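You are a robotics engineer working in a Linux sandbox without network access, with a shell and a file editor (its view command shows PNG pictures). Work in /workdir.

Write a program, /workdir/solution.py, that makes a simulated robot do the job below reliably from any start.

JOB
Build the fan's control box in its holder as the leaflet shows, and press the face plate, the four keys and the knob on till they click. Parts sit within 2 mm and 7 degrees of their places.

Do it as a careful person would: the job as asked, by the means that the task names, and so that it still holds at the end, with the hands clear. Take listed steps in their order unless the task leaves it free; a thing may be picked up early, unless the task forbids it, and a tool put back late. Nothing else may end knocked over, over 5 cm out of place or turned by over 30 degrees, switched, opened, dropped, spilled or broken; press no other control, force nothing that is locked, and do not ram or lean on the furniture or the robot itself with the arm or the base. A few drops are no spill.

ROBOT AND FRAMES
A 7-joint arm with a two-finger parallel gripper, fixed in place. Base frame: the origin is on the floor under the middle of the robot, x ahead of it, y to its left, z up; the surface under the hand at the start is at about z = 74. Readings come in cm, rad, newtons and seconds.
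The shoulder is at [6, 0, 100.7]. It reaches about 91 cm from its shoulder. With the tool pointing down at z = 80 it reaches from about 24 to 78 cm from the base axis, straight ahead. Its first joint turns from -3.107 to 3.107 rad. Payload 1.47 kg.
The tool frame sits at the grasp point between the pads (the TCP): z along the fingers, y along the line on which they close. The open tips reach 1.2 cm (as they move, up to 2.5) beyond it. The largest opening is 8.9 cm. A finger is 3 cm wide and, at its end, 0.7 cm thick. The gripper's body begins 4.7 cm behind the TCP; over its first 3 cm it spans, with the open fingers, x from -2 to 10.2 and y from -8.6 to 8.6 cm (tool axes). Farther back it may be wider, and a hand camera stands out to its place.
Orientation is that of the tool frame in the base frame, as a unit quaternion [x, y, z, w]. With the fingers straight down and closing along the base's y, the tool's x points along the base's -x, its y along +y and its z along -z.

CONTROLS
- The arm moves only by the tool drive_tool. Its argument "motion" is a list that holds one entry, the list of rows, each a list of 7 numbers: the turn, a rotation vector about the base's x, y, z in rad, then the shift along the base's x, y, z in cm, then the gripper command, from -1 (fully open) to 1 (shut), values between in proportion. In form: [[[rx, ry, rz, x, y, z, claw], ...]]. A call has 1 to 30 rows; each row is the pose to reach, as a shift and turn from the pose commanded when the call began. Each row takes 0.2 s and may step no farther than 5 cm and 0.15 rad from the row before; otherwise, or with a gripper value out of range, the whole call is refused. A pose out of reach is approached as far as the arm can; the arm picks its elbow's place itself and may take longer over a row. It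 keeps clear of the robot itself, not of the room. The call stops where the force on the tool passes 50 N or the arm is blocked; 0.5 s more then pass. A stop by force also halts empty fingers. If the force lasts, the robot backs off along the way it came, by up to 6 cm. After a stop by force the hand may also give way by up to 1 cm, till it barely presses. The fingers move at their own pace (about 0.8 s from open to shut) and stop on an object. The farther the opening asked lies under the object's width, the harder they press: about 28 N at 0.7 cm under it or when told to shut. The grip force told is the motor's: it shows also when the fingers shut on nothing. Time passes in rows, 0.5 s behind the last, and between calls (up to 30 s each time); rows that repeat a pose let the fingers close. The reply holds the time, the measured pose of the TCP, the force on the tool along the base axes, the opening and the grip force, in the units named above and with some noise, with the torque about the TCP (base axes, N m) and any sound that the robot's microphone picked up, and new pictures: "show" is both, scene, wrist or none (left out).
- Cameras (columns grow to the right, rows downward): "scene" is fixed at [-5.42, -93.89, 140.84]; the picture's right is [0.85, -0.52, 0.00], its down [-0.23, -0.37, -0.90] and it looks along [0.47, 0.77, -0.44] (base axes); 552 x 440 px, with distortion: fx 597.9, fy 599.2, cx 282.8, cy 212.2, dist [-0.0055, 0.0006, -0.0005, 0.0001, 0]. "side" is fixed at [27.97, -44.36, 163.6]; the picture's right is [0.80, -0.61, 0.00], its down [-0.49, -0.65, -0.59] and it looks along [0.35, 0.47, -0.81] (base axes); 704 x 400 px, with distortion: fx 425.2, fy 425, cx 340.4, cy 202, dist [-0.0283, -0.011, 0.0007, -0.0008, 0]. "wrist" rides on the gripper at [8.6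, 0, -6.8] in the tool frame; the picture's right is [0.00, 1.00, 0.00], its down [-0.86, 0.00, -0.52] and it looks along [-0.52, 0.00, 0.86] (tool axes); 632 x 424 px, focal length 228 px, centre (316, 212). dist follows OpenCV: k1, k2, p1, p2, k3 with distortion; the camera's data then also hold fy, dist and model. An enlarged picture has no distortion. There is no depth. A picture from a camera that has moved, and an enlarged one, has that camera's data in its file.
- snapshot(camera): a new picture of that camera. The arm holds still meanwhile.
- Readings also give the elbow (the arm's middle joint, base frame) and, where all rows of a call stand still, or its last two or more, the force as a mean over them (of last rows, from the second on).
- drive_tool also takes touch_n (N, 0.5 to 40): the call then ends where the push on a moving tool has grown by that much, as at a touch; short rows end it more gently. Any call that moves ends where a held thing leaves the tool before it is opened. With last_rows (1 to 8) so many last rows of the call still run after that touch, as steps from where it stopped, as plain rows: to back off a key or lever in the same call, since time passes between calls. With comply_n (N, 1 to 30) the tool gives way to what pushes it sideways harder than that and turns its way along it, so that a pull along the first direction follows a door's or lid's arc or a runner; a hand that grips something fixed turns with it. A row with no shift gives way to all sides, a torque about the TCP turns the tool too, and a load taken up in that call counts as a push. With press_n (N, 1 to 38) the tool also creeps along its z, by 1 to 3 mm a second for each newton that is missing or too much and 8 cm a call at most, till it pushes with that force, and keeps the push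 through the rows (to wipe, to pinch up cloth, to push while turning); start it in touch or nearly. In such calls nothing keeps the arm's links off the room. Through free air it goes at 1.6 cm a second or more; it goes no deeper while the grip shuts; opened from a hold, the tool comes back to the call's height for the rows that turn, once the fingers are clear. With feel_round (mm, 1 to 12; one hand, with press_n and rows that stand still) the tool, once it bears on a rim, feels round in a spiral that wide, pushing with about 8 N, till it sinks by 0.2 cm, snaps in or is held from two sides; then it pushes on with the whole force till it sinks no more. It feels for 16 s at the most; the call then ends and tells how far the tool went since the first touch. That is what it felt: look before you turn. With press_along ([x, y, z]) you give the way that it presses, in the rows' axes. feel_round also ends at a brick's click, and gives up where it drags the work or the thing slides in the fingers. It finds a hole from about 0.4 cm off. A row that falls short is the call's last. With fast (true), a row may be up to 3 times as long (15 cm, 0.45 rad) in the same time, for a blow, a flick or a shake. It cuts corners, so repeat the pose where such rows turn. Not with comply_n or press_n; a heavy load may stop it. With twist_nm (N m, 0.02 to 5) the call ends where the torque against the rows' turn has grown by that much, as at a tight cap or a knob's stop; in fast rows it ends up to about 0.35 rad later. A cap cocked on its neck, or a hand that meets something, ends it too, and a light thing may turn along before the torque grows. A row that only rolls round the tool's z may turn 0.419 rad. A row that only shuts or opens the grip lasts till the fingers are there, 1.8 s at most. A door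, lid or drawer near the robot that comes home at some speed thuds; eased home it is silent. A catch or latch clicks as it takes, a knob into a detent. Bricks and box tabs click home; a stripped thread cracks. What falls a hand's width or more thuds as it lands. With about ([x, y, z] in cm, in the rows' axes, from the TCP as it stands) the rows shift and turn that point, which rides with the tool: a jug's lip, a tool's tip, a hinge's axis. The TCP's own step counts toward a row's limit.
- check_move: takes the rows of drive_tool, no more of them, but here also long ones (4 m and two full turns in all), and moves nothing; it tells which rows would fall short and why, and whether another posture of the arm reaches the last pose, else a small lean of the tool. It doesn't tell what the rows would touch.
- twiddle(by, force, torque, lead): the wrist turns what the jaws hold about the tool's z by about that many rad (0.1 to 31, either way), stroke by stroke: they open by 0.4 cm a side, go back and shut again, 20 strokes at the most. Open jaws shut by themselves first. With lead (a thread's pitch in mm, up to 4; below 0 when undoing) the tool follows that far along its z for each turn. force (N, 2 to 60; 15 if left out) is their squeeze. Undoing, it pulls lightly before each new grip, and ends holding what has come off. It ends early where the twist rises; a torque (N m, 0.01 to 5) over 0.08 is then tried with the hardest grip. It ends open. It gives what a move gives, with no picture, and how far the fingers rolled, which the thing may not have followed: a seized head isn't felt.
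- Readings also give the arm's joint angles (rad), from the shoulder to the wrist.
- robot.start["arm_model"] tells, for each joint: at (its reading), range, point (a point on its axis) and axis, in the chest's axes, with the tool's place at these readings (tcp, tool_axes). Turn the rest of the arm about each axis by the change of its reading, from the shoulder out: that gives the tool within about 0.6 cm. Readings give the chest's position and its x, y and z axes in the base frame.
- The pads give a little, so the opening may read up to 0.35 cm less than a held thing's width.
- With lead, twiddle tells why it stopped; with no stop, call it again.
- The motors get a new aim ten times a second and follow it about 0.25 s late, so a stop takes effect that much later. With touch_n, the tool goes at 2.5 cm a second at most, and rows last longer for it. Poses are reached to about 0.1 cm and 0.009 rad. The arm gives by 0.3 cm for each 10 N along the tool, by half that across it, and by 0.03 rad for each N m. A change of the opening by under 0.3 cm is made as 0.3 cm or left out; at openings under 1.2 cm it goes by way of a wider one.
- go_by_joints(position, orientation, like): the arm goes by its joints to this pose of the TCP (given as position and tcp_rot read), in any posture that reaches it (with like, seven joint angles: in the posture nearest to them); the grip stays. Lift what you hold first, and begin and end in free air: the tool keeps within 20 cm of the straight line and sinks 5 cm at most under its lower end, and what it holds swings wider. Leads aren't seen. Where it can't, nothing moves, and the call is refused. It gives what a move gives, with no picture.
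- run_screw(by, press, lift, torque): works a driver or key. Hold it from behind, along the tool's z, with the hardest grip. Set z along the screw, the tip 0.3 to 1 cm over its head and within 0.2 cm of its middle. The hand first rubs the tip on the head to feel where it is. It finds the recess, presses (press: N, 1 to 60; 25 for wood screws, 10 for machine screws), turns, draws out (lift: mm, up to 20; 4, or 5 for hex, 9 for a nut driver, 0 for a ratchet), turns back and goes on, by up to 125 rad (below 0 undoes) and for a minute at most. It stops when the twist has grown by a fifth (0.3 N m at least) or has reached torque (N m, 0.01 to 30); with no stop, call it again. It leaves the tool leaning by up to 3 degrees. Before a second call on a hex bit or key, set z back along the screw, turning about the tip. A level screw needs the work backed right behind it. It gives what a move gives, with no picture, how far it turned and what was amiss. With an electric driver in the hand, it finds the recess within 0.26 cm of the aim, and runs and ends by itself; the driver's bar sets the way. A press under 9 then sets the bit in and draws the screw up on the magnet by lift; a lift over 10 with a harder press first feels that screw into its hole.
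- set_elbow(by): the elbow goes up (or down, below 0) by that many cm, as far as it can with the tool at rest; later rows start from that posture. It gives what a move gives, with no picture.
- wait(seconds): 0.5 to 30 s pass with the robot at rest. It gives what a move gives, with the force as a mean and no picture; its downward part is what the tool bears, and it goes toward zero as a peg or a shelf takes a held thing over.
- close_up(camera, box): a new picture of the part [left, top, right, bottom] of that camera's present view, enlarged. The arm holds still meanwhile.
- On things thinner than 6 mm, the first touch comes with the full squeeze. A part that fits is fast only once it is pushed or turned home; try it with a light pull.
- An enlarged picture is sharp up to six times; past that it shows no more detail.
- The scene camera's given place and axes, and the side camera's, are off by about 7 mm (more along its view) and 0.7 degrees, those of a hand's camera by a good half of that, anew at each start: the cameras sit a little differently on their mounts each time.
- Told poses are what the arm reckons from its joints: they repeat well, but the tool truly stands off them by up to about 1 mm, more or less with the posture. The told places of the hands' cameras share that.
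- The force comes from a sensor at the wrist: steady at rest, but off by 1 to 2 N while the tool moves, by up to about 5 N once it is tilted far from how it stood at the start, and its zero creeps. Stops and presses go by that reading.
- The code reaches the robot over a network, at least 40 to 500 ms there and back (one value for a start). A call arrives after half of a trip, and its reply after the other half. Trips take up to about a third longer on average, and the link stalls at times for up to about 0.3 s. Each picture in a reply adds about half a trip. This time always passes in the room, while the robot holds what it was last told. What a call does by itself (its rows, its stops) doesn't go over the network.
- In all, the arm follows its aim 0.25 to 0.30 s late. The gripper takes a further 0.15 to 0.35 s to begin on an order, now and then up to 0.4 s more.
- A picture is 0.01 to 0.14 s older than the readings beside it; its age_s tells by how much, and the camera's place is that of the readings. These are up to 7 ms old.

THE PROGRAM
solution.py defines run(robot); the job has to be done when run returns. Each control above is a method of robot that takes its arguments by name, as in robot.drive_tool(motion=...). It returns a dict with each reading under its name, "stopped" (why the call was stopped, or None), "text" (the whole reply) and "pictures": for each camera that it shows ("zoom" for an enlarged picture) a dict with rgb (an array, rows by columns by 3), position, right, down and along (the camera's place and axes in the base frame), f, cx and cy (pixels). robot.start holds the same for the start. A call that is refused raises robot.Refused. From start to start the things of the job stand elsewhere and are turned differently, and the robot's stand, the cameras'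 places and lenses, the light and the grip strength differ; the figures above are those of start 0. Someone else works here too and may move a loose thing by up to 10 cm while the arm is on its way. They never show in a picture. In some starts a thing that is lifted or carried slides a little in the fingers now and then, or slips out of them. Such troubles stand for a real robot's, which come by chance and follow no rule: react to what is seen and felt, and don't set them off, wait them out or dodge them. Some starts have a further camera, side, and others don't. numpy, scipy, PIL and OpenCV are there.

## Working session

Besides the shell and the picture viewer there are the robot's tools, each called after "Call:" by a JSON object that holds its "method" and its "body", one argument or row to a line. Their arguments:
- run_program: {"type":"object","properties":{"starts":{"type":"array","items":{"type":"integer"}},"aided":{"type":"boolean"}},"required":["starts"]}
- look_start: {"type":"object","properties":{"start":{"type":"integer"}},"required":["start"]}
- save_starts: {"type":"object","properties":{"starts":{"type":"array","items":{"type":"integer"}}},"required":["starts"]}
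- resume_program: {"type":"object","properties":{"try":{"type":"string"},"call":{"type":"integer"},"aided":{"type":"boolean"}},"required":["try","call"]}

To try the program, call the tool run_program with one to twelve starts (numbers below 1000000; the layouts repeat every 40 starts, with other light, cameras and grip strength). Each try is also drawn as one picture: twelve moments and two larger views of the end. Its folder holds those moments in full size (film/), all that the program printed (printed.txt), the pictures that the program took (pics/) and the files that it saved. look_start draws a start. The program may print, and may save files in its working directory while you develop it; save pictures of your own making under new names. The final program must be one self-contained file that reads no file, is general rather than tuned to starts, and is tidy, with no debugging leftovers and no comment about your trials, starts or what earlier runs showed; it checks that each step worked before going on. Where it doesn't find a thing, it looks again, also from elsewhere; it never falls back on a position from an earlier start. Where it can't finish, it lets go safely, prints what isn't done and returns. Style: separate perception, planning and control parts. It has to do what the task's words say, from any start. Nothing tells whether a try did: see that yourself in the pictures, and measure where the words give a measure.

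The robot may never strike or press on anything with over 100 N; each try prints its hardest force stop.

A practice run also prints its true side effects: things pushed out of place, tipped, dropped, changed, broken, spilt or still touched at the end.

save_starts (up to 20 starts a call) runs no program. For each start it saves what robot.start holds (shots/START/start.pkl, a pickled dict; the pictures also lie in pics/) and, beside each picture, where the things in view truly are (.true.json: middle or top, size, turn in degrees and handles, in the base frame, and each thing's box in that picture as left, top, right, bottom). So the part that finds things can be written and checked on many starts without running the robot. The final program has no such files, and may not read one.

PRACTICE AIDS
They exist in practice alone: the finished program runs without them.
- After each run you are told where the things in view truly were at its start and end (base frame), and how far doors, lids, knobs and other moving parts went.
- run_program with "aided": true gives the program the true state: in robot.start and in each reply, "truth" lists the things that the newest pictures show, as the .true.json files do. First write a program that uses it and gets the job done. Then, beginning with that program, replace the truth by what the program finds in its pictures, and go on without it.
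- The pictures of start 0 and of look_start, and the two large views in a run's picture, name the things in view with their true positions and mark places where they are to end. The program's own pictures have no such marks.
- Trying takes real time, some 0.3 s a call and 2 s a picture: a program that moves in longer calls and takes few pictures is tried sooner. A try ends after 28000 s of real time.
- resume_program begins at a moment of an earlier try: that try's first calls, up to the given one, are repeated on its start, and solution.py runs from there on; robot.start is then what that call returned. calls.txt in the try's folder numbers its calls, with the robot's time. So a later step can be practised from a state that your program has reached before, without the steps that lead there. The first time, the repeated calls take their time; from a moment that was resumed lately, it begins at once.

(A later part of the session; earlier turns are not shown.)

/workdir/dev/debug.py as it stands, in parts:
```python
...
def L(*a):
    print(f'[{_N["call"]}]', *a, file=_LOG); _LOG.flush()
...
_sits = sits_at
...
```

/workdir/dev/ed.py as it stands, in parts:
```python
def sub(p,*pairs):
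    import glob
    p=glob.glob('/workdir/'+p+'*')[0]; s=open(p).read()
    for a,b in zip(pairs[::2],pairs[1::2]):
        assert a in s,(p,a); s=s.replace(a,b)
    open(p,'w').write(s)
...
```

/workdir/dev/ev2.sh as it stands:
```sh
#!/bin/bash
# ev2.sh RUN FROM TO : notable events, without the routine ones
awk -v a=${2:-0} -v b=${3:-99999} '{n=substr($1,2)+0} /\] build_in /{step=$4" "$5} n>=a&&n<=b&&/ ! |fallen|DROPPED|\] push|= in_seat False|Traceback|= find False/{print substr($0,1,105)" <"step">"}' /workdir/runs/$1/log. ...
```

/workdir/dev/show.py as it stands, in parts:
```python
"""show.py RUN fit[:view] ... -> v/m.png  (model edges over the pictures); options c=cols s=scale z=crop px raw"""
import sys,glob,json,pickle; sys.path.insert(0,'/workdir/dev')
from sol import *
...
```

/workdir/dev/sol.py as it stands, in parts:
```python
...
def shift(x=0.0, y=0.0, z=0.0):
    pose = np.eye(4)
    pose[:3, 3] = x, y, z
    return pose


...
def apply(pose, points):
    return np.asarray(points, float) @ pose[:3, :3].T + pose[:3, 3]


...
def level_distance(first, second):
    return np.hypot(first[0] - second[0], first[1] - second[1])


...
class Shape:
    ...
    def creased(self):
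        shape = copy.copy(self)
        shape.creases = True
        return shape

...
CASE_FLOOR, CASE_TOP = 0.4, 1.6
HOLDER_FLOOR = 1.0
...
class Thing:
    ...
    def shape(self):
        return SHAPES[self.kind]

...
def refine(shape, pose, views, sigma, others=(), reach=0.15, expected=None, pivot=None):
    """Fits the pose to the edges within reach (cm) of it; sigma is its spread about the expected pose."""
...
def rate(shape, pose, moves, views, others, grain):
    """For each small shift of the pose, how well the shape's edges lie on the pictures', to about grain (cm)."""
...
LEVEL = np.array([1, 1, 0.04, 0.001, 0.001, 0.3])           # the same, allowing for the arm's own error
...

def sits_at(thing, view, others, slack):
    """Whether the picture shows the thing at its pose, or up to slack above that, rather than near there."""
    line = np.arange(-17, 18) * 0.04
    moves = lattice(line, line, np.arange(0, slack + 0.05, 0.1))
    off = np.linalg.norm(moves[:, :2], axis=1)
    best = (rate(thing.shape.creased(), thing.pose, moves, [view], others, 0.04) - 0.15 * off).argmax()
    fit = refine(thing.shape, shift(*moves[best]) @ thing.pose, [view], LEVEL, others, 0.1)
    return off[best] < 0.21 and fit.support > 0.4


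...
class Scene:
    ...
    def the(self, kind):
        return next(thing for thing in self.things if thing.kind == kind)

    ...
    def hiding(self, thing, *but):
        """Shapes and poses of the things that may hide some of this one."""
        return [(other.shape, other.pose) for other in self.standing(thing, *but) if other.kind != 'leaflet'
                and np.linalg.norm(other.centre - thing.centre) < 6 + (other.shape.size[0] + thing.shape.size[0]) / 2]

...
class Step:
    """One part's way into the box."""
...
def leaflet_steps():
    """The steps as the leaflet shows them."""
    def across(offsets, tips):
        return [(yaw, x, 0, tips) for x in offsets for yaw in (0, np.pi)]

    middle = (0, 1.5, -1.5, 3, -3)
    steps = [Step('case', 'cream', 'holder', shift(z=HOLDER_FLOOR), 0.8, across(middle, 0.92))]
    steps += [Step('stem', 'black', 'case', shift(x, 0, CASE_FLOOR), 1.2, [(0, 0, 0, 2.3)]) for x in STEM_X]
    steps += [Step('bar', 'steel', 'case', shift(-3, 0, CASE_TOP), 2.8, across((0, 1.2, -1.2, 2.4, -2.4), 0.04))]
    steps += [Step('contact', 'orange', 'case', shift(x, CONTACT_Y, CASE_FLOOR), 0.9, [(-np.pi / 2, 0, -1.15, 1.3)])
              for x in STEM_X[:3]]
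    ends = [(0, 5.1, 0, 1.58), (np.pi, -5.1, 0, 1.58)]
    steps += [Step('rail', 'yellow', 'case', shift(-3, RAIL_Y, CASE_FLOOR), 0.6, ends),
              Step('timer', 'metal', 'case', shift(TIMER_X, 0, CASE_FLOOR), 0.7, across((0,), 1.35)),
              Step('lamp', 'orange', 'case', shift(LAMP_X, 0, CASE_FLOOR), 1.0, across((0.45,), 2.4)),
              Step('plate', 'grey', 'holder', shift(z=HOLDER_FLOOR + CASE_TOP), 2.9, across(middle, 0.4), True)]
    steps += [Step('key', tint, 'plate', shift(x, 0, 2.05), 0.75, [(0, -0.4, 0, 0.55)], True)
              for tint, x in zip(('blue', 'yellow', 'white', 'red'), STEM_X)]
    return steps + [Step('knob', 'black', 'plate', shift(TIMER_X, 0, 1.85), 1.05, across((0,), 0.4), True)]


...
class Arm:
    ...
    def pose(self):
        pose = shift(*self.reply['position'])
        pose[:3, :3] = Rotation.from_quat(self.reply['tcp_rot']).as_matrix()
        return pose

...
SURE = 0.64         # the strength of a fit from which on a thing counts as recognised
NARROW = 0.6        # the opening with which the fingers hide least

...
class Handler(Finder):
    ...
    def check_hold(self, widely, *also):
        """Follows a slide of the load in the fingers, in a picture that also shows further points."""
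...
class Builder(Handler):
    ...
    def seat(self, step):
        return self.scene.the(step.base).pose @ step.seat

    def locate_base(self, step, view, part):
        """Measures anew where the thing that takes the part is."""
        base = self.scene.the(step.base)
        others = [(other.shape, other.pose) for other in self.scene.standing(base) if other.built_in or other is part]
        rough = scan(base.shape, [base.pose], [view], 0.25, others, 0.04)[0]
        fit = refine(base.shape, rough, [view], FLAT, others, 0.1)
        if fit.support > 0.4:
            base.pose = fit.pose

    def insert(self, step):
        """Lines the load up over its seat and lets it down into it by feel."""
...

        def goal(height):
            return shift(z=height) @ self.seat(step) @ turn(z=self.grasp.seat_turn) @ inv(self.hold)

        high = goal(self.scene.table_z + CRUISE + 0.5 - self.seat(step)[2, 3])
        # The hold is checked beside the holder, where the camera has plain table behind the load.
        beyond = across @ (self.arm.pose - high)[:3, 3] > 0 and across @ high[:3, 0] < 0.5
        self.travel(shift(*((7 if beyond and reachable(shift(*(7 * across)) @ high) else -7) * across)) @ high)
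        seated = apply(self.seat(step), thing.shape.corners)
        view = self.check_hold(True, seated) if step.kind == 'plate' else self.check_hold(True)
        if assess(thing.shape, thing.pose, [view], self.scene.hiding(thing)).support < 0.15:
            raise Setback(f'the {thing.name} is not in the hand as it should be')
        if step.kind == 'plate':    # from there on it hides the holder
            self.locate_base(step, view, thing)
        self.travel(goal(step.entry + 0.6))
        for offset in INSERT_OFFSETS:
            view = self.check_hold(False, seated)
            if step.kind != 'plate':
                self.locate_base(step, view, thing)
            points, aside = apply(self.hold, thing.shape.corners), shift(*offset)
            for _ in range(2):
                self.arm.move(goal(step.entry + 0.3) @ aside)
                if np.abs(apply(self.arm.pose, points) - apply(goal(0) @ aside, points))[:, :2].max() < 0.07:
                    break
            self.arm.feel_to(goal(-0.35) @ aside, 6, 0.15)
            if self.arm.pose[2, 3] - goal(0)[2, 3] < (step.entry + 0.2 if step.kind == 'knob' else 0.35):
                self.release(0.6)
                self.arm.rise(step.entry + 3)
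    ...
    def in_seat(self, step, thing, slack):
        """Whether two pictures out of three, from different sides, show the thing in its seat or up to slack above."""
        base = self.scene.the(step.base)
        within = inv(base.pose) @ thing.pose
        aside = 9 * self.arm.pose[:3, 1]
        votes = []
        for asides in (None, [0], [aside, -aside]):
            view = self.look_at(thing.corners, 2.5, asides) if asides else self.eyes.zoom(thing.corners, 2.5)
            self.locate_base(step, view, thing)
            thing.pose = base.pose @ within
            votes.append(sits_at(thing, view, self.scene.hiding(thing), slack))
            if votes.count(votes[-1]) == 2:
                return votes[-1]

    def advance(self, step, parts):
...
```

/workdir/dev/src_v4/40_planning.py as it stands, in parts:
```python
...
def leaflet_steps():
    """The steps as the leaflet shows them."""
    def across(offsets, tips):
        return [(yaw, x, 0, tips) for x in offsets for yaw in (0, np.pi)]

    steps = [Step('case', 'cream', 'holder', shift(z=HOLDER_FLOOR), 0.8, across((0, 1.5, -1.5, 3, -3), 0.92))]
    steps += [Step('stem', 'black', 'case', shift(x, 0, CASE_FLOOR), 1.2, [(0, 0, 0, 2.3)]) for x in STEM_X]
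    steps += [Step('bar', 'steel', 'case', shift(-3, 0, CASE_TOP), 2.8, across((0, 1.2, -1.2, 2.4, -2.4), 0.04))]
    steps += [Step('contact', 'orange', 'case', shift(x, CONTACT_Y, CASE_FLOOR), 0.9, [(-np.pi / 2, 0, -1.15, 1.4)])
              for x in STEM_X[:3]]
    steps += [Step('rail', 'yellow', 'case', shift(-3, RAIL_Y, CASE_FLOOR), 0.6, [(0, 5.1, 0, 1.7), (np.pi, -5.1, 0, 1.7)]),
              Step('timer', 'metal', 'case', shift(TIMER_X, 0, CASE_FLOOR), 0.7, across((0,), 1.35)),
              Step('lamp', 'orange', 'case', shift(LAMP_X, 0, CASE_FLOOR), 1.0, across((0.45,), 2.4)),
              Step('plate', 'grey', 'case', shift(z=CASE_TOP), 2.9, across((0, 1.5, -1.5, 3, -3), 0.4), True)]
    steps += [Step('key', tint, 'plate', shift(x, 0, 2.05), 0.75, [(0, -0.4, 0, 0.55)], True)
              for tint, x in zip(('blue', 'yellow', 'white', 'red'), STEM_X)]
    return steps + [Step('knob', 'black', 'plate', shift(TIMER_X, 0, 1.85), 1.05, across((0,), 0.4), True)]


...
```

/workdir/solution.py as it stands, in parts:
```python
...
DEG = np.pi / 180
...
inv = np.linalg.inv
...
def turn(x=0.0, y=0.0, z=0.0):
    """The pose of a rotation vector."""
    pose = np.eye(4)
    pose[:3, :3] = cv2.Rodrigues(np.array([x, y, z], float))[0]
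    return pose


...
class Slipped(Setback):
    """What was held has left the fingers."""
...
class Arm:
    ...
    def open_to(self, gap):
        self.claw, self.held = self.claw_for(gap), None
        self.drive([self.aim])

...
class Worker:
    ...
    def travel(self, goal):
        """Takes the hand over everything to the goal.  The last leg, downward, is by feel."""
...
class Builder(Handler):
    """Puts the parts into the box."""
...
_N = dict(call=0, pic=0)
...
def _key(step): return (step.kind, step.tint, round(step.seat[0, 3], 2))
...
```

```bash
cd /workdir; cat dev/drops.sh; cat dev/build.sh; cat dev/debug.py; cat dev/ed.py
```

```text
#!/bin/bash
cd /workdir; dev/build.sh dbg; echo "DROPS = ${1:-dict(case=.3,stem=.25,bar=.5,contact=.6,rail=1,timer=.5,lamp=.5,plate=.4,key=.3,knob=.5)}" >> solution.py; tail -1 solution.py
#!/bin/bash
# build.sh [dbg [STOP_AFTER|- [state.pkl]]]
cd /workdir; cat src/*.py > dev/sol.py; cp dev/sol.py solution.py
if [ "$1" == dbg ]; then cat dev/debug.py >> solution.py
  if [ -n "$2" ] && [ "$2" != - ]; then echo "STOP_AFTER = $2" >> solution.py; fi
  if [ -n "$3" ]; then python3 -c "
import sys,zlib,base64,pickle; b=open('$3','rb').read(); print('RESUME =',base64.b64encode(zlib.compress(b))); print('resume at call',pickle.loads(b)['call'],file=sys.stderr)" >> solution.py; fi
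fi
python3 -m py_compile solution.py


# ---------------------------------------------------------------- development hooks
import os, sys, time, traceback, pickle, base64, zlib
_LOG = open('log.txt', 'w')
_N = dict(call=0, pic=0)
def L(*a):
    print(f'[{_N["call"]}]', *a, file=_LOG); _LOG.flush()
def P(p):
    if abs(p[2, 2]) < 0.75 or p[2, 2] < 0: return f'({p[0,3]:.2f},{p[1,3]:.2f},{p[2,3]:.2f}| up{np.round(p[2,:3], 2)} z{np.round(p[:3,2], 2)})'
    r = rotation_of(p @ turn(z=-yaw_of(p))) / DEG
    return f'({p[0,3]:.3f},{p[1,3]:.3f},{p[2,3]:.3f}|{yaw_of(p)/DEG:.2f}' + (f' t{r[0]:.1f},{r[1]:.1f})' if np.abs(r).max() > .05 else ')')
def PH(p):
    return P(TOOL_DOWN @ p)
def _kind(shape):
    return next((k for k, s in [*SHAPES.items(), *RACKED.items()] if s is shape), 'hand')
class _Proxy:
    def __init__(s, r): s._r = r; s.start = r.start; s.Refused = r.Refused
    def __getattr__(s, n):
        f = getattr(s._r, n)
        def g(**k):
            _N['call'] += 1
            r = f(**k)
            _N['truth'] = r.get('truth') or _N.get('truth')
            if n in ('close_up', 'snapshot') and r.get('truth') and _N.get('job') and _N['job'].load:
                j = _N['job']; T = r['truth']; T = T['things'] if isinstance(T, dict) else T
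                want = apply(j.arm.pose @ j.hold, j.load.shape.middle)
                t = min(T, key=lambda t: np.linalg.norm(np.array(t['centre']) - want), default=None)
                if t and np.linalg.norm(np.array(t['centre']) - want) < 2 and j.load.kind in t['name']:
                    L('   TRUTH', t['name'], 'off(tool)', np.round(j.arm.pose[:3, :3].T @ (np.array(t['centre']) - want), 2), 'yaw', t['yaw'], 'tilt', t['tilt'])
            if n == 'go_by_joints': L('   UNWOUND', r['joint angles'])
            if n == 'drive_tool':
                if 'out of reach' in r['text']: L('   SHORT', r['joint angles'], [l for l in r['text'].splitlines() if 'out of reach' in l][0][:200])
                if r['stopped'] and 'touch' not in r['stopped'] and 'as much' not in r['stopped']: L('   STOP', r['text'][:900].replace('\n', ' | '))
                o = {a: b for a, b in k.items() if a != 'motion'}
                t = r['text']
                snd = [l for l in t.split('\n') if any(w in l.lower() for w in ('sound', 'click', 'thud', 'heard', 'micro'))]
                if o or r['stopped'] or snd or len(k['motion'][0]) <= 3:
                    L('   drive', len(k['motion'][0]), o or '', r['position'], r['tcp_rot'] if len(k['motion'][0]) == 3 else '', 'F', r['force'], 'gap', r['finger_gap'], (r['stopped'] or '')[:200], *snd)
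            return r
        return g
_vi = View.__init__
def _vinit(s, picture, tool, gap, mount):
    _vi(s, picture, tool, gap, mount); s.id = _N['call']; s.gap = gap; s.tool0 = tool
View.__init__ = _vinit
_FITS = []
_refine = refine
def refine(shape, pose, views, sigma, others=(), reach=0.15, expected=None, pivot=None):
    fit = _refine(shape, pose, views, sigma, others, reach, expected, pivot)
    hand = views[0].tool is not views[0].tool0
    _FITS.append(dict(n=len(_FITS), kind=_kind(shape), start=pose, pose=fit.pose, views=[(v.id, v.tool0, v.gap, v.mount) for v in views], hand=hand,
                      sigma=sigma, others=[(_kind(a), b) for a, b in others], reach=reach, expected=expected, support=fit.support, strength=fit.strength,
                      caller=sys._getframe(1).f_code.co_name))
    if _FITS[-1]['caller'] not in ('recognise', 'recognise_fallen', '<genexpr>', '<listcomp>', 'sight_holder', 'fingers'):
        L(f'  fit#{len(_FITS)-1} {_FITS[-1]["caller"]} {_kind(shape)} v{[v.id for v in views]}', (PH if hand else P)(fit.pose), f's{fit.support:.2f}/{fit.strength:.2f}')
    return fit
_recognise = recognise
def recognise(thing, *a, **k):
    fit = _recognise(thing, *a, **k)
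    if fit is None: L('  recognise None', f'last #{len(_FITS)-1}'); return
    n = next(f['n'] for f in _FITS[::-1] if f['pose'] is fit.pose)
    L(f'  fit#{n} recognise {thing.name}', P(fit.pose), f's{fit.support:.2f}/{fit.strength:.2f}')
    return fit
_fallen = recognise_fallen
def recognise_fallen(thing, outlines, scene):
    fit = _fallen(thing, outlines, scene)
    if fit is None: L('  fallen None', [v.id for v in outlines.views]); return
    _FITS.append(dict(_FITS[-1], n=len(_FITS), pose=fit.pose, views=[(v.id, v.tool0, v.gap, v.mount) for v in outlines.views], others=[(_kind(a), b) for a, b in scene.hiding(replace(thing, pose=fit.pose), thing)]))
    c = apply(fit.pose, thing.shape.middle); T = _N.get('truth') or []; T = T['things'] if isinstance(T, dict) else T
    t = min((t for t in T if thing.kind in t['name']), key=lambda t: np.linalg.norm(np.array(t['centre']) - c), default=None)
    L(f'  fit#{len(_FITS)-1} fallen {thing.name} c{np.round(c, 1)} up{np.round(fit.pose[2, :3], 2)} s{fit.strength:.2f}', t and f"true{np.round(np.array(t['centre']) - c, 1)} tilt {t['tilt']}")
    return fit
import random
_drive = Arm.drive
def _dropping(arm, poses, **options):
    if not arm.held or _N.get('drop') is None or options: return _drive(arm, poses, **options)
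    if _N['drop'] >= len(poses) - 1:
        _N['drop'] -= len(poses); return _drive(arm, poses, **options)
    k, _N['drop'] = max(_N['drop'], 0), None
    rows = [[*rotation_of(p @ inv(arm.aim)), *(p[:3, 3] - arm.aim[:3, 3]), arm.claw if i < k else arm.claw_for(arm.held + 0.9)] for i, p in enumerate(poses[:k + 4])]
    arm.held = None; arm.take(arm.robot.drive_tool(motion=[np.array(rows).tolist()])); L('   DROPPED', k, arm.reply['position'])
    raise Slipped('dropped on purpose')
Arm.drive = _dropping
_insert = Builder.insert
def insert(job, step):
    _N['drop'] = None
    if random.random() < globals().get('DROPS', {}).get(step.kind, 0) and _key(step) not in _N.setdefault('dropped', []):
        _N['drop'] = random.choice([0, 1, 2, 3, 4, 5, 6, 8, 10, 13, 16]); _N['dropped'].append(_key(step))
    return _insert(job, step)
Builder.insert = insert
_follow = follow_slide
def follow_slide(shape, hold, *a):
    r = _follow(shape, hold, *a)
    if r is not hold: L('   SLIDE', _kind(shape), np.round(apply(r, shape.middle) - apply(hold, shape.middle), 2), np.round(rotation_of(r @ inv(hold))[1] / DEG, 1))
    return r
_riv = rivet_evidence
def rivet_evidence(thing, view, others):
    r = _riv(thing, view, others); L('   RIVETS', thing.kind, view.id, np.round(thing.pose[2, :3], 1), round(r, 2)); return r
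_sits = sits_at
def sits_at(thing, *a):
    r = _sits(thing, *a); L('   SEAT', thing.kind, r, np.round((_FITS[-1]['start'] - thing.pose)[:3, 3], 2), round(_FITS[-1]['support'], 2)); return r
def _show(a):
    if isinstance(a, (Thing,)): return a.name
    if isinstance(a, Step): return f'{a.tint} {a.kind} x{a.seat[0,3]}'
    if isinstance(a, Fit): return f'fit#{next(f["n"] for f in _FITS[::-1] if f["pose"] is a.pose)} {P(a.pose)} s{a.support:.2f}/{a.strength:.2f}'
    if isinstance(a, Grasp): return f'grasp{P(a.tool @ inv(TOOL_DOWN))} w{a.width:.1f} o{a.opening:.1f}' + ('' if isinstance(a.up, tuple) else f' up{np.round(a.up, 1)} {a.flush}')
    if isinstance(a, np.ndarray) and a.shape == (4, 4): return P(a if a[2, 2] > 0 else a @ inv(TOOL_DOWN))
    if isinstance(a, (int, float, str, bool, np.bool_, type(None))): return str(a)
    return ''
def _wrap(cls, name):
    f = getattr(cls, name)
    def g(s, *a, **k):
        L(name, *map(_show, a)); _N['job'] = s
        try:
            r = f(s, *a, **k)
        except Exception as e:
            L(' !', name, type(e).__name__, e)
            if name == 'build_in' and isinstance(e, Stuck) and a[0].kind not in ('case', 'plate'):
                print('SKIP', a[0].kind, e)
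                if s.load: s.set_down(s.arm.pose[:3, 3])
                _save(s, _STEPS.index(_key(a[0])) + 1)
                return
            raise
        if r is not None: L(' =', name, _show(r))
        if name == 'calibrate': L('mount', np.round(s.eyes.mount[:3, 3], 3), np.round(rotation_of(s.eyes.mount), 4), 'table', s.scene.table_z)
        if name in ('build_in', 'take_stock'): _save(s, name == 'build_in' and _STEPS.index(_key(a[0])) + 1 or 0)
        return r
    setattr(cls, name, g)
def _key(step): return (step.kind, step.tint, round(step.seat[0, 3], 2))
_STEPS = [_key(s) for s in leaflet_steps()]
def _save(job, k):
    st = dict(k=k, call=_N['call'], mount=job.eyes.mount, table=job.table, z=job.scene.table_z, claw=job.arm.claw, top=job.scene.top.astype(bool),
              things=[dict(t.__dict__) for t in job.scene.things])
    pickle.dump(st, open(f'state{k:02d}.pkl', 'wb')); L('STATE', k, 'call', _N['call'], 'cpu', round(time.process_time()), 't', job.arm.reply['time'], 'MB', __import__('resource').getrusage(0).ru_maxrss // 1024)
    if k == globals().get('STOP_AFTER'): raise KeyboardInterrupt
_QUIET = ('__init__', 'travel', 'follow_route', 'seat', 'sight', 'check_hold', 'locate_base', 'look_at', 'advance', 'release', 'leads', 'views_round')
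for _c in (Worker, Finder, Handler, Builder):
    for _n in [n for n, f in vars(_c).items() if callable(f) and n not in _QUIET and not isinstance(f, staticmethod)]: _wrap(_c, _n)
_run = run
def run(robot):
    np.set_printoptions(suppress=True, linewidth=200)
    if globals().get('RESUME'):
        st = pickle.loads(zlib.decompress(base64.b64decode(RESUME))); _N['call'] = st['call']
        if 'wrist' not in (robot.start.get('pictures') or {}):
            robot.start['pictures'] = robot.snapshot(camera='wrist')['pictures']; _N['call'] += 1
        def take_stock(job, parts):
            job.scene.top = st.get('top', np.ones((len(Survey.XS), len(Survey.YS))))
            job.eyes.mount, job.table, job.scene.table_z, job.arm.claw = st['mount'], st['table'], st['z'], st['claw']
            job.scene.things = [Thing(**t) for t in st['things']]
            if 'EXPERIMENT' in globals(): EXPERIMENT(job); raise KeyboardInterrupt
        Builder.take_stock = take_stock
        bi = Builder.build_in
        Builder.build_in = lambda job, step: bi(job, step) if _STEPS.index(_key(step)) >= st['k'] else None
    try:
        _run(_Proxy(robot))
    except KeyboardInterrupt:
        pass
    except Exception:
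        L(traceback.format_exc()); print(traceback.format_exc()[-100:])
    pickle.dump(_FITS, open('fits.pkl', 'wb'))
def sub(p,*pairs):
    import glob
    p=glob.glob('/workdir/'+p+'*')[0]; s=open(p).read()
    for a,b in zip(pairs[::2],pairs[1::2]):
        assert a in s,(p,a); s=s.replace(a,b)
    open(p,'w').write(s)
def cut(p,a,b,new):
    import glob
    p=glob.glob('/workdir/'+p+'*')[0]; s=open(p).read(); i=s.index(a); j=s.index(b,i) if b else len(s)
    open(p,'w').write(s[:i]+new+s[j:])
```

```bash
cd /workdir; for s in 41 43 48 51 53; do echo "== $s"; dev/ev2.sh 033_start$s 0 9999 | cut -c1-170 | tail -14; done
```

```text
== 41
== 43
[74] = find False <>
== 48
[60] #193 yellow key c[48.9 2. 74.8] up[-0. 0. 1.] s0.80 true[-0.1 0. -0.1] tilt 0 <>
== 51
[50] #183 timer c[53. 2.1 76. ] up[ 0. -0. 1.] s0.80 true[0. 0. 0.1] tilt 0 <>
== 53
[382] push plate 0.0 (75.122,37.254,76.788|-72.00 t12.3,-21.7) (68.998,35.394,76.788|-72.00 t12.3,-21.7) <plate x0.0>
[395] #481 plate c[65.3 34.4 74.8] up[-0. 0. 1.] s0.97 true[ 0. 0. -0.] tilt 0 <plate x0.0>
[464] ! pick Setback the yellow key is not where it was <key x-1.8>
[471] = find False <key x-1.8>
[479] #607 yellow key c[ 47.4 -26.6 74.8] up[0. 0. 1.] s0.87 true[-0. -0. -0.1] tilt 0 <key x-1.8>
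```

```bash
cd /workdir; cp -r src dev/src_v6; cat > /tmp/e.py <<'E'
import sys; sys.path.insert(0,'/workdir/dev')
from ed import *
sub('src/40', "Step('plate', 'grey', 'holder', shift(z=HOLDER_FLOOR + CASE_TOP), 2.9", "Step('plate', 'grey', 'case', shift(z=CASE_TOP), 2.9")
sub('src/60',
'''        """Measures anew where the thing that takes the part is."""
        base = self.scene.the(step.base)
''','''        """Measures anew where the thing that takes the part is, unless the part hides it."""
        if step.kind == 'plate':
            return
        base = self.scene.the(step.base)
''',
'''        if fit.support > 0.4:
            base.pose = fit.pose
''','''        if fit.support > 0.4 and level_distance(fit.pose[:3, 3], self.scene.the('holder').centre) < PLAY:
            base.pose = fit.pose
''',
'''        seated = apply(self.seat(step), thing.shape.corners)
        view = self.check_hold(True, seated) if step.kind == 'plate' else self.check_hold(True)
''','''        view = self.check_hold(True)
''',
'''        if step.kind == 'plate':    # from there on it hides the holder
            self.locate_base(step, view, thing)
''','',
'''            view = self.check_hold(False, seated)
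            if step.kind != 'plate':
                self.locate_base(step, view, thing)
''','''            self.locate_base(step, self.check_hold(False, apply(self.seat(step), thing.shape.corners)), thing)
''',
'''NARROW = 0.6 ''','''PLAY = 0.4          # how far the box can shift in its holder, at the most
NARROW = 0.6 ''',
'''            votes.append(sits_at(thing, view, self.scene.hiding(thing), slack))
            if votes.count(votes[-1]) == 2:
                return votes[-1]
''','''            off = offset_seen(thing, view, self.scene.hiding(thing), slack)
            # The plate may have drawn the case along, unseen.
            votes.append(off is not None and np.linalg.norm(off) < (PLAY if step.kind == 'plate' else 0.21))
            if votes.count(votes[-1]) == 2:
                break
        if votes[-1]:
            thing.pose = shift(*off) @ thing.pose
        return votes[-1]
''')
sub('src/35',
'''def sits_at(thing, view, others, slack):
    """Whether the picture shows the thing at its pose, or up to slack above that, rather than near there."""
''','''def offset_seen(thing, view, others, slack):
    """How far to the side of its pose the picture shows the thing, which may be up to slack higher; or None."""
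''',
'''    off = np.linalg.norm(moves[:, :2], axis=1)
    best = (rate(thing.shape.creased(), thing.pose, moves, [view], others, 0.04) - 0.15 * off).argmax()
    fit = refine(thing.shape, shift(*moves[best]) @ thing.pose, [view], LEVEL, others, 0.1)
    return off[best] < 0.21 and fit.support > 0.4
''','''    scores = rate(thing.shape.creased(), thing.pose, moves, [view], others, 0.04)
    best = moves[(scores - 0.15 * np.linalg.norm(moves[:, :2], axis=1)).argmax()]
    fit = refine(thing.shape, shift(*best) @ thing.pose, [view], LEVEL, others, 0.1)
    return best[:2] if fit.support > 0.4 else None
''')
sub('dev/debug.py','''_sits = sits_at
def sits_at(thing, *a):
    r = _sits(thing, *a); L('   SEAT', thing.kind, r,''','''_sits = offset_seen
def offset_seen(thing, *a):
    r = _sits(thing, *a); L('   SEAT', thing.kind, r is not None and np.linalg.norm(r) < .21,''')
E
python3 /tmp/e.py; grep -n "def shift" -A6 src/10*; grep -n "def level_distance" -A4 src/*; grep -n "sits_at" -r dev/*.py dev/*.sh src | grep -v sol.py; cat src/40_planning.py | sed -n 1,250p
```

```text
26:def shift(x=0.0, y=0.0, z=0.0):
27-    pose = np.eye(4)
28-    pose[:3, 3] = x, y, z
29-    return pose
30-
31-
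32-def turn(x=0.0, y=0.0, z=0.0):
src/10_geometry.py:74:def level_distance(first, second):
src/10_geometry.py-75-    return np.hypot(first[0] - second[0], first[1] - second[1])
src/10_geometry.py-76-
src/10_geometry.py-77-
src/10_geometry.py-78-def aligning(start, end):
dev/tseat.py:9:        if f['caller']=='sits_at':
dev/tseat.py:18:            sol.refine=ref; ok=sits_at(t,g['V'],g['O'],slack); sol.refine=refine


# ======================================================================================
# Planning
# ======================================================================================

SHOULDER = np.array([6.0, 0.0, 100.7])
CRUISE = 6.5        # height over the table of the lowest point of hand and load on their way
FIXTURES = ('leaflet', 'holder', 'contact rack', 'spare rack', 'block')


class Stuck(Exception):
    """Something can't be done."""


class Setback(Exception):
    """Something went wrong that another try may mend."""


def bearing(point):
    return np.arctan2(point[1] - SHOULDER[1], point[0] - SHOULDER[0])


def outward(point):
    return np.array([np.cos(bearing(point)), np.sin(bearing(point)), 0])


def lean_and_roll(pose):
    """A tool pose's lean (a level rotation vector) and its turn about the vertical.

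    The roll is counted so that it passes no stop of the wrist: half a turn more than the tool's
    bearing has the camera on the side away from the robot."""
    axis = np.cross(-UP, pose[:3, 2])
    size = np.linalg.norm(axis)
    lean = axis / max(size, 1e-9) * np.arctan2(size, -pose[2, 2])
    middle = bearing(pose[:3, 3]) + np.pi
    return lean, middle + wrap(yaw_of(turn(*-lean) @ pose @ inv(TOOL_DOWN)) - middle)


def wrist_twist(pose):
    """How far the wrist is turned from the middle of its range."""
    return abs(lean_and_roll(pose)[1] - bearing(pose[:3, 3]) - np.pi)


def reachable(pose, twist=140 * DEG):
    flange = pose[:3, 3] - 24.7 * pose[:3, 2] - SHOULDER
    across = flange - (flange @ pose[:3, 2]) * pose[:3, 2]
    wrist = flange - 7.6 * across / np.linalg.norm(across)
    return np.linalg.norm(wrist) < 64.0 and np.hypot(*flange[:2]) > 20 and wrist_twist(pose) <= twist


def approachable(pose):
    """Whether the tool can come down to a pose from where it travels."""
    return reachable(pose) and reachable(shift(z=CRUISE) @ pose)


def lifted(pose, height):
    """A tool pose raised by that much, as nearly straight up as can be without moving across the fingers."""
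    way = UP - pose[2, 1] * pose[:3, 1]
    return shift(*(way * height / way[2])) @ pose


def between(start, end, step, turn_step=0.13):
    """Tool poses from start (left out) to end, at most step apart."""
    (lean0, roll0), (lean1, roll1) = lean_and_roll(start), lean_and_roll(end)
    way = end[:3, 3] - start[:3, 3]
    angle = abs(roll1 - roll0) + np.linalg.norm(lean1 - lean0)
    count = int(np.ceil(max(np.linalg.norm(way) / step, angle / turn_step, 1e-6)))
    return [shift(*(start[:3, 3] + t * way)) @ turn(*(lean0 + t * (lean1 - lean0)))
            @ turn(z=roll0 + t * (roll1 - roll0)) @ TOOL_DOWN for t in np.arange(1, count + 1) / count]


class Scene:
    """What is known to stand on the table."""

    def __init__(self, table_z):
        self.table_z = table_z
        self.top = None     # the survey's map of the table top
        self.things = []
        self.shunned = []   # places where setting a thing down went wrong

    def the(self, kind):
        return next(thing for thing in self.things if thing.kind == kind)

    def standing(self, *but):
        return [thing for thing in self.things if thing.pose is not None and thing not in but]

    def loose(self):
        return [thing for thing in self.things if thing.kind not in FIXTURES and not thing.built_in]

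    def neighbours(self, thing):
        """The loose things on the table that may be in the way of the hand at this one, nearest first."""
        def apart(other):
            return level_distance(other.centre, thing.centre) - other.radius - thing.radius

        others = [other for other in self.loose() if other is not thing and other.pose is not None and not other.racked]
        return sorted((other for other in others if apart(other) < 9), key=apart)

    def supposing(self, thing, pose):
        """A scene and a thing like these, but with the thing elsewhere."""
        scene, moved = copy.copy(self), replace(thing, pose=pose)
        scene.things = [moved if other is thing else other for other in self.things]
        return scene, moved

    def free_slots(self, thing):
        """The poses that a contact or the rail would have in the empty slots of their rack."""
        poses = [self.the('contact rack').pose @ shift(x, 0, RACK_FLOOR) for x in RACK_X.get(thing.kind, ())]
        return [pose for pose in poses
                if all(level_distance(pose[:3, 3], other.centre) > 0.5 for other in self.standing() if other.racked)]

    def rest_heights(self, thing):
        """The heights at which a loose thing's underside may rest."""
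        raised = {'bar': SHAPES['block'].size[2], 'contact': RACK_FLOOR, 'rail': RACK_FLOOR}
        return [self.table_z] + ([self.table_z + raised[thing.kind]] if thing.kind in raised else [])

    def touching(self, thing, *but):
        """The things that are near enough for this one to lean on."""
        outline = apply(thing.pose, thing.shape.skin(0.5))
        return [other for other in self.standing(thing, *but) if other.kind != 'leaflet'
                and other.shape.distance(apply(inv(other.pose), outline)).min() < 1.2]

    def ledges(self, thing, *but):
        """The heights of the table and of the tops of the things near this one."""
        return self.rest_heights(thing) + [apply(other.pose, corners(*bound))[:, 2].max()
                                           for other in self.touching(thing, *but) for bound in other.shape.bounds]

    def possible(self, thing, pose):
        """Whether a loose thing can be there without sinking into the table or into another thing."""
        core = apply(pose, thing.shape.skin(0.4, 0.18))
        for other in self.standing(thing):
            local = apply(inv(other.pose), core)
            if other.kind == 'contact rack' and thing.kind in RACKED:
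                local = local[(np.abs(local[:, 1]) > 0.3) | (local[:, 2] < RACK_FLOOR - 0.1)]   # outside its slots
            if other.exact and other.shape.distance(local).min(initial=1) < 0:
                return False
        return core[:, 2].min() > self.table_z - 0.07

    def hiding(self, thing, *but):
        """Shapes and poses of the things that may hide some of this one."""
        return [(other.shape, other.pose) for other in self.standing(thing, *but) if other.kind != 'leaflet'
                and np.linalg.norm(other.centre - thing.centre) < 6 + (other.shape.size[0] + thing.shape.size[0]) / 2]

    def clearance(self, points, *but):
        """The room between the points and the things, up to 2 cm; roughly known ones get a wider berth."""
        room = 2.0
        for thing in self.standing(*but):
            berth = 0.0 if thing.exact else 0.5
            local = apply(inv(thing.pose), points)
            local = local[((local > thing.shape.low - room - berth) & (local < thing.shape.high + room + berth)).all(1)]
            if len(local):
                room = min(room, thing.shape.distance(local).min() - berth)
        return room

    def hand_room(self, pose, gap, *but):
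        points = apply(pose, hand_shape(round(gap, 1)).body)
        return -1.0 if points[:, 2].min() < self.table_z else self.clearance(points, *but)

    def clear_sight(self, pose, thing):
        """Whether nothing stands between the camera, with the tool at that pose, and the thing."""
        return self.clearance(np.linspace(apply(pose, CAMERA_IN_TOOL[:3, 3]), thing.centre, 20)[:14], thing) > 0.7


def plan_route(scene, start, end, bulk, load=None):
    """Poses that lead from start to end: up, across (round the leaflet if need be) and down.

    bulk holds points of the hand and its load in the tool frame."""
    def raised(pose, extra=0.0):
        lack = scene.table_z + CRUISE + extra - apply(pose, bulk)[:, 2].min()
        return shift(z=max(lack, 0)) @ pose

    def drawn_in(pose, by):
        return shift(*(-by * outward(pose[:3, 3]))) @ pose

    def free(route):
        for a, b in zip(route, route[1:]):
            for pose in between(a, b, 3.0, turn_step=0.25)[:-1]:
                points = apply(pose, bulk)
                if not reachable(pose, np.pi) or points[:, 2].min() < scene.table_z + CRUISE - 1.2:
                    return False
                if scene.clearance(points, load) < 0.3:
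                    return False
        return True

    for extra in (0, 2, 5, 9, 14):
        first, last = raised(start, extra), raised(end, extra)
        for by_first, by_last in ((0, 0), (0, 10), (10, 0), (10, 10), (20, 20), (-8, -8)):
            route = [first, drawn_in(first, by_first), drawn_in(last, by_last), last]
            if free(route):
                return route + [end]
    raise Setback('no free way was found for the hand')


def camera_pose(eye, roll, lean):
    """The tool pose that has the camera at eye, leaning so that the camera looks more downward."""
    pose = turn(z=roll) @ TOOL_DOWN @ turn(y=lean)
    return shift(*(eye - apply(pose, CAMERA_IN_TOOL[:3, 3]))) @ pose


def overlook(scene, radius, angle, height):
    """The tool pose that has the camera look straight down from a place given round the shoulder."""
    eye = np.r_[SHOULDER[:2] + radius * np.array([np.cos(angle), np.sin(angle)]), scene.table_z + height]
    return camera_pose(eye, angle + np.pi, 31 * DEG)


def home(pose):
    """A tool pose on the same bearing, high over the near side of the table."""
    angle = np.clip(bearing(pose[:3, 3]), -0.7, 0.7)
    return place(*(SHOULDER[:2] + 40 * np.array([np.cos(angle), np.sin(angle)])), 100, angle + np.pi) @ TOOL_DOWN


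def in_sight(tool, point, lowest):
    """Whether the camera has the point well in its picture, which ends at that slope towards the fingers."""
    right, down, along = apply(inv(tool @ CAMERA_IN_TOOL), point)
    return -0.62 * along < down < lowest * along and abs(right) < 0.8 * along


def plan_look(scene, point, eyes, gap):
    """A tool pose from which the camera sees the point past the fingers, from the first of the eyes that will do."""
    for eye, lean, twist in product(eyes, (12, 25, 38, 52), (0, -45, 45, -90, 90)):
        pose = camera_pose(eye, bearing(point) + np.pi + twist * DEG, lean * DEG)
        if in_sight(pose, point, 0.15) and reachable(pose) and scene.hand_room(pose, gap) > 1.0:
            return pose
    raise Setback('no place was found to look from')


def plan_look_over(scene, thing, goal, gap):
    """Two tool poses, turned as for a grasp, to see the thing from: well above it, and just short of it."""
    tips, top = apply(goal, hand_shape(round(gap, 1)).body)[:, 2].min(), thing.corners[:, 2].max()
    high = shift(z=max(scene.table_z + CRUISE, top + 2) - tips) @ goal
    ahead = (apply(inv(goal), thing.corners)[:, 0].max() - 1.5) * goal[:3, 0]
    offset = (goal[:3, 3] + ahead - apply(high, CAMERA_IN_TOOL[:3, 3])) * (1, 1, 0)
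    choices = [shift(*(share * offset)) @ high for share in (1, 0.7, 0.4, -0.5)]
    first = next((pose for pose in choices if in_sight(pose, goal[:3, 3] + ahead, 0.6) and reachable(pose)
                  and scene.hand_room(pose, gap) > 0.5), high)
    return first, lifted(goal, top + 0.6 - tips)


@dataclass
class Step:
    """One part's way into the box."""
    kind: str
    tint: str
    base: str           # the thing that it is lined up with
    seat: np.ndarray    # its place, in the frame of that thing
    entry: float        # how far above its place it first meets something
    grips: list         # (turn of the hand, x, y, height of the finger tips) in the seated part's frame
    snaps: bool = False


def leaflet_steps():
```

```bash
cd /workdir; dev/build.sh dbg - runs/033_start42/state12.pkl
```

```text
resume at call 361
```

Call:
{"method": "resume_program", "body": {
  "try": "033_start42",
  "call": 361,
  "aided": true
}}

```text
start 42: the program ran to its end; ended at 1124 s after 197 calls; force stops 0; side effects: none; picture: runs/034_start42/film.png
truly, at the start (base frame, cm): cream switch case middle [45.7, 29.5, 74.8], turned -172.0 degrees; black key stem middle [66.5, 27.5, 76.0], turned 46.0 degrees; black key stem middle [54.1, -19.2, 76.0], turned 97.0 degrees; black key stem middle [66.3, 11.3, 76.0], turned -113.0 degrees; black key stem middle [46.6, 4.7, 76.0], turned -166.0 degrees; orange pilot lamp middle [64.5, -2.5, 75.7], turned -135.0 degrees; steel latch bar middle [73.2, 8.0, 74.2], turned -98.0 degrees; copper speed contact middle [58.5, -4.0, 75.5], turned -90.0 degrees; copper speed contact middle [58.5, -7.0, 75.5], turned -90.0 degrees; copper speed contact middle [58.5, -10.0, 75.5], turned -90.0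 degrees; brass contact rail middle [58.5, -17.3, 75.5], turned -90.0 degrees; clockwork timer middle [41.0, 3.1, 76.1], turned -32.0 degrees; grey face plate middle [60.1, 47.9, 74.8], turned 92.0 degrees; red push key middle [49.0, 0.4, 74.7], turned 76.0 degrees; white push key middle [64.1, -14.3, 74.7], turned 20.0 degrees; yellow push key middle [55.2, -26.7, 74.7], turned -60.0 degrees
truly, at the end (base frame, cm): cream switch case middle [56.1, 13.1, 75.8], turned -90.0 degrees; black key stem middle [56.0, 14.9, 77.4], turned 90.0 degrees; black key stem middle [56.1, 19.7, 77.4], turned 180.0 degrees; black key stem middle [56.1, 17.3, 77.4], turned 0.0 degrees; black key stem middle [56.0, 12.5, 77.4], turned -90.0 degrees; orange pilot lamp middle [56.1, 10.5, 77.1], turned -50.0 degrees; steel latch bar middle [56.0, 16.1, 76.8], turned -90.0 degrees; copper speed contact middle [54.3, 12.4, 76.5], turned -90.0 degrees; copper speed contact middle [54.2, 14.9, 76.5], turned -90.0 degrees; copper speed contact middle [54.2, 17.3, 76.5], turned -90.0 degrees; brass contact rail middle [57.8, 16.0, 76.5], turned 90.0 degrees; clockwork timer middle [56.1, 7.3, 77.4], turned 56.0 degrees; grey face plate middle [56.1, 13.1, 77.5], turned -90.0 degrees; red push key middle [56.0, 19.7, 79.4], turned -90.0 degrees; white push key middle [56.0, 17.3, 79.4], turned 90.0 degrees; yellow push key middle [56.0, 14.9, 79.4], turned 90.0 degrees
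```

```bash
cd /workdir; dev/ev2.sh 034_start42 0 9999 | cut -c1-170 | tail; grep -E "SEAT|locate_base|snap" runs/034_start42/log.txt | cut -c1-150 | head -50
```

```text
[384]    SEAT plate True [0.   0.04 0.2 ] 0.93
[386]    SEAT plate True [0.04 0.08 0.2 ] 0.95
[392]    drive 27 {'touch_n': 24} [58.08, 13.6, 80.77]  F [-0.5, 0.6, 1.0] gap 0.0 stopped in row 14: the force on the tool changed by as much as was 
[410]   fit#14 locate_base plate v[410] (56.092,13.111,76.680|-89.71) s0.95/0.95
[415]   fit#15 locate_base plate v[415] (56.073,13.101,76.680|-89.67) s0.94/0.94
[415]    SEAT key True [0.   0.04 0.2 ] 0.82
[417]   fit#17 locate_base plate v[417] (56.130,13.073,76.681|-89.72) s0.91/0.91
[417]    SEAT key True [ 0.   -0.04  0.1 ] 0.91
[420]    drive 28 {'touch_n': 12} [56.12, 12.51, 82.57]  F [-0.7, 0.2, 0.0] gap 0.0 stopped in row 12: the force on the tool changed by as much as was
[438]   fit#25 locate_base plate v[438] (56.093,13.069,76.682|-89.57) s0.78/0.78
[443]   fit#26 locate_base plate v[443] (56.094,13.092,76.682|-89.68) s0.96/0.95
[443]    SEAT key True [0.04 0.   0.1 ] 0.98
[445]   fit#28 locate_base plate v[445] (56.079,13.075,76.683|-89.71) s0.95/0.95
[445]    SEAT key True [0.  0.  0.1] 0.83
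[448]    drive 28 {'touch_n': 12} [55.89, 14.81, 82.57]  F [-1.5, 0.8, 0.6] gap 0.0 stopped in row 12: the force on the tool changed by as much as was
[466]   fit#36 locate_base plate v[466] (56.075,13.095,76.684|-89.83) s0.92/0.92
[471]   fit#37 locate_base plate v[471] (56.094,13.107,76.684|-89.73) s0.94/0.94
[471]    SEAT key True [ 0.04 -0.04  0.  ] 0.81
[473]   fit#39 locate_base plate v[473] (56.095,13.076,76.685|-89.76) s0.97/0.97
[473]    SEAT key True [0.  0.  0.1] 0.83
[476]    drive 28 {'touch_n': 12} [56.05, 17.26, 82.61]  F [-0.9, 1.0, -0.5] gap 0.0 stopped in row 12: the force on the tool changed by as much as wa
[495]   fit#47 locate_base plate v[495] (56.082,13.090,76.685|-89.70) s0.95/0.93
[500]   fit#48 locate_base plate v[500] (56.076,13.086,76.685|-89.75) s1.00/0.99
[500]    SEAT key True [ 0.   -0.04  0.  ] 0.89
[502]   fit#50 locate_base plate v[502] (56.075,13.076,76.685|-89.74) s1.00/1.00
[502]    SEAT key True [0.  0.  0.1] 0.82
[505]    drive 28 {'touch_n': 12} [56.02, 19.65, 82.56]  F [-0.5, 0.7, -0.3] gap 0.0 stopped in row 12: the force on the tool changed by as much as wa
[543]   fit#64 locate_base plate v[543] (56.113,13.029,76.686|-89.83) s0.90/0.90
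[548]   fit#65 locate_base plate v[548] (56.130,13.059,76.686|-89.86) s0.93/0.91
[548]    SEAT knob True [-0.04  0.08  0.2 ] 0.85
[550]   fit#67 locate_base plate v[550] (56.096,13.050,76.686|-89.74) s0.96/0.96
[550]    SEAT knob True [-0.04  0.04  0.  ] 0.98
[555]    drive 27 {'touch_n': 24} [56.14, 7.24, 82.42]  F [-1.5, 0.2, 1.8] gap 0.0 stopped in row 15: the force on the tool changed by as much as was 
```

View /workdir/runs/034_start42/film.png

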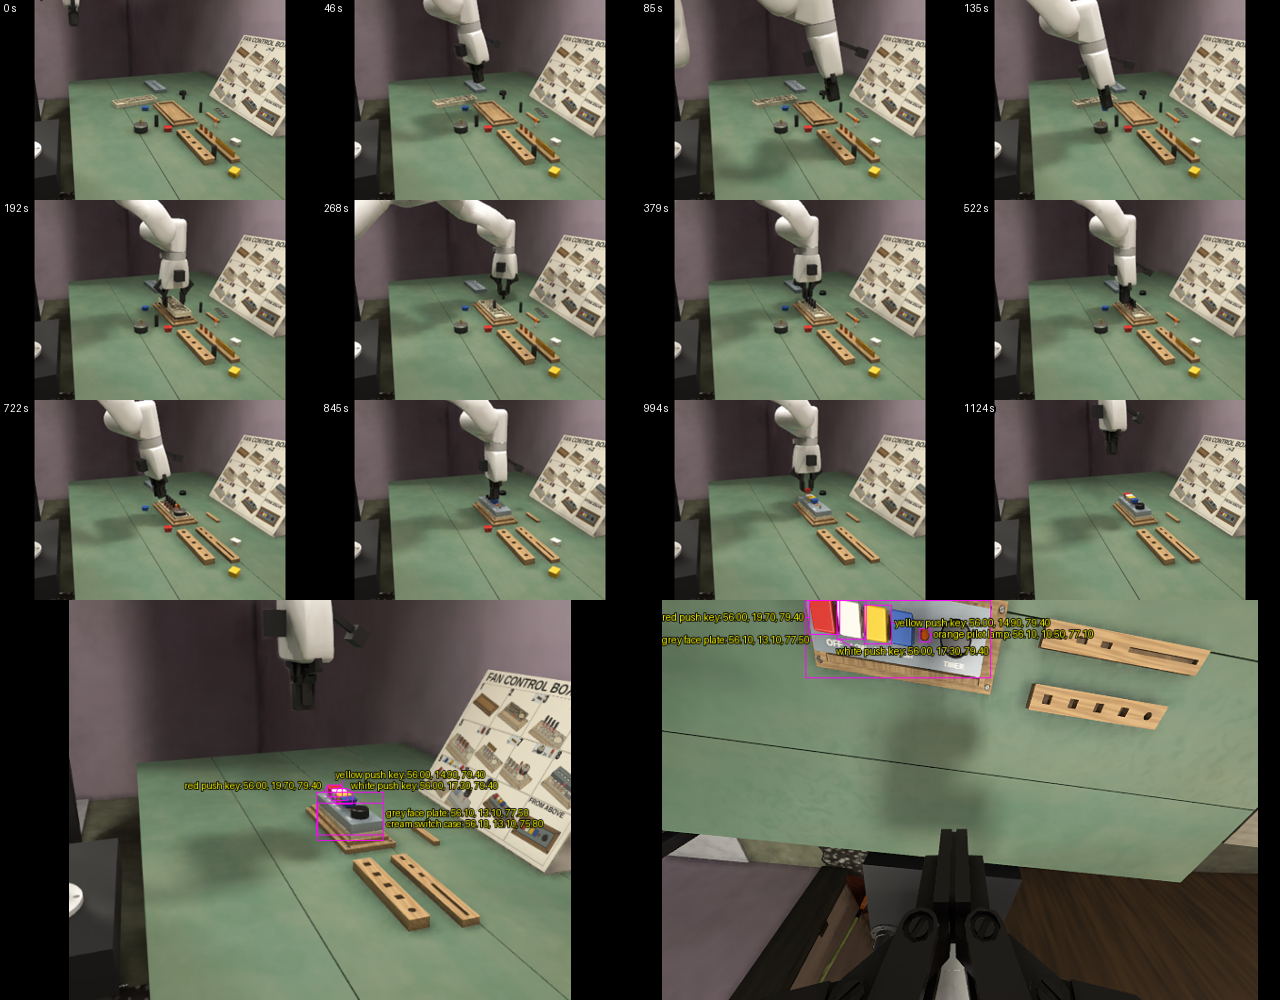

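```bash
cd /workdir; cat > dev/dropon.py <<'E'
_ins2 = Builder.insert
def _insert_on(job, step):
    if step.kind in DROP_ON and _key(step) not in _N.setdefault('dropped_on', []):
        _N['dropped_on'].append(_key(step)); dx, dy, yaw = DROP_ON[step.kind]
        job.travel(shift(dx, dy, step.entry + 1.5) @ job.seat(step) @ turn(z=job.grasp.seat_turn + yaw * DEG) @ inv(job.hold))
        job.arm.held = None; job.arm.open_to(job.arm.gap + 0.9); L('   DROPPED on')
        raise Slipped('dropped on purpose')
    return _ins2(job, step)
Builder.insert = _insert_on
E
dev/build.sh dbg - runs/033_start42/state12.pkl; cat dev/dropon.py >> solution.py; echo "DROP_ON = dict(plate=(0.7,0.9,5), key=(0.9,0.7,20), knob=(1.0,0.5,0))" >> solution.py; python3 -m py_compile solution.py
```

```text
resume at call 361
```

Call:
{"method": "resume_program", "body": {
  "try": "033_start42",
  "call": 361,
  "aided": true
}}

```text
start 42: the program ran to its end; ended at 1042 s after 108 calls; force stops 0; side effects: none; picture: runs/035_start42/film.png
truly, at the start (base frame, cm): cream switch case middle [45.7, 29.5, 74.8], turned -172.0 degrees; black key stem middle [66.5, 27.5, 76.0], turned 46.0 degrees; black key stem middle [54.1, -19.2, 76.0], turned 97.0 degrees; black key stem middle [66.3, 11.3, 76.0], turned -113.0 degrees; black key stem middle [46.6, 4.7, 76.0], turned -166.0 degrees; orange pilot lamp middle [64.5, -2.5, 75.7], turned -135.0 degrees; steel latch bar middle [73.2, 8.0, 74.2], turned -98.0 degrees; copper speed contact middle [58.5, -4.0, 75.5], turned -90.0 degrees; copper speed contact middle [58.5, -7.0, 75.5], turned -90.0 degrees; copper speed contact middle [58.5, -10.0, 75.5], turned -90.0 degrees; brass contact rail middle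 [58.5, -17.3, 75.5], turned -90.0 degrees; clockwork timer middle [41.0, 3.1, 76.1], turned -32.0 degrees; grey face plate middle [60.1, 47.9, 74.8], turned 92.0 degrees; red push key middle [49.0, 0.4, 74.7], turned 76.0 degrees; white push key middle [64.1, -14.3, 74.7], turned 20.0 degrees; yellow push key middle [55.2, -26.7, 74.7], turned -60.0 degrees
truly, at the end (base frame, cm): cream switch case middle [56.0, 13.1, 75.8], turned -90.0 degrees; black key stem middle [56.0, 14.9, 77.4], turned 90.0 degrees; black key stem middle [55.9, 19.7, 77.4], turned -180.0 degrees; black key stem middle [55.9, 17.3, 77.4], turned 1.0 degrees; black key stem middle [56.0, 12.5, 77.4], turned -90.0 degrees; orange pilot lamp middle [56.0, 10.5, 77.1], turned -50.0 degrees; steel latch bar middle [55.9, 16.1, 76.8], turned -90.0 degrees; copper speed contact middle [54.2, 12.4, 76.5], turned -90.0 degrees; copper speed contact middle [54.1, 14.9, 76.5], turned -90.0 degrees; copper speed contact middle [54.1, 17.3, 76.5], turned -90.0 degrees; brass contact rail middle [57.7, 16.0, 76.5], turned 90.0 degrees; clockwork timer middle [56.1, 7.3, 77.4], turned 56.0 degrees; grey face plate middle [57.8, 13.5, 78.0], turned -88.0 degrees; red push key middle [49.0, 0.4, 74.7], turned 76.0 degrees; white push key middle [64.1, -14.3, 74.7], turned 20.0 degrees; yellow push key middle [55.2, -26.7, 74.7], turned -60.0 degrees
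Stopped, as the plate was not found.  Not built in: plate, blue key, yellow key, white key, red key, knob
```

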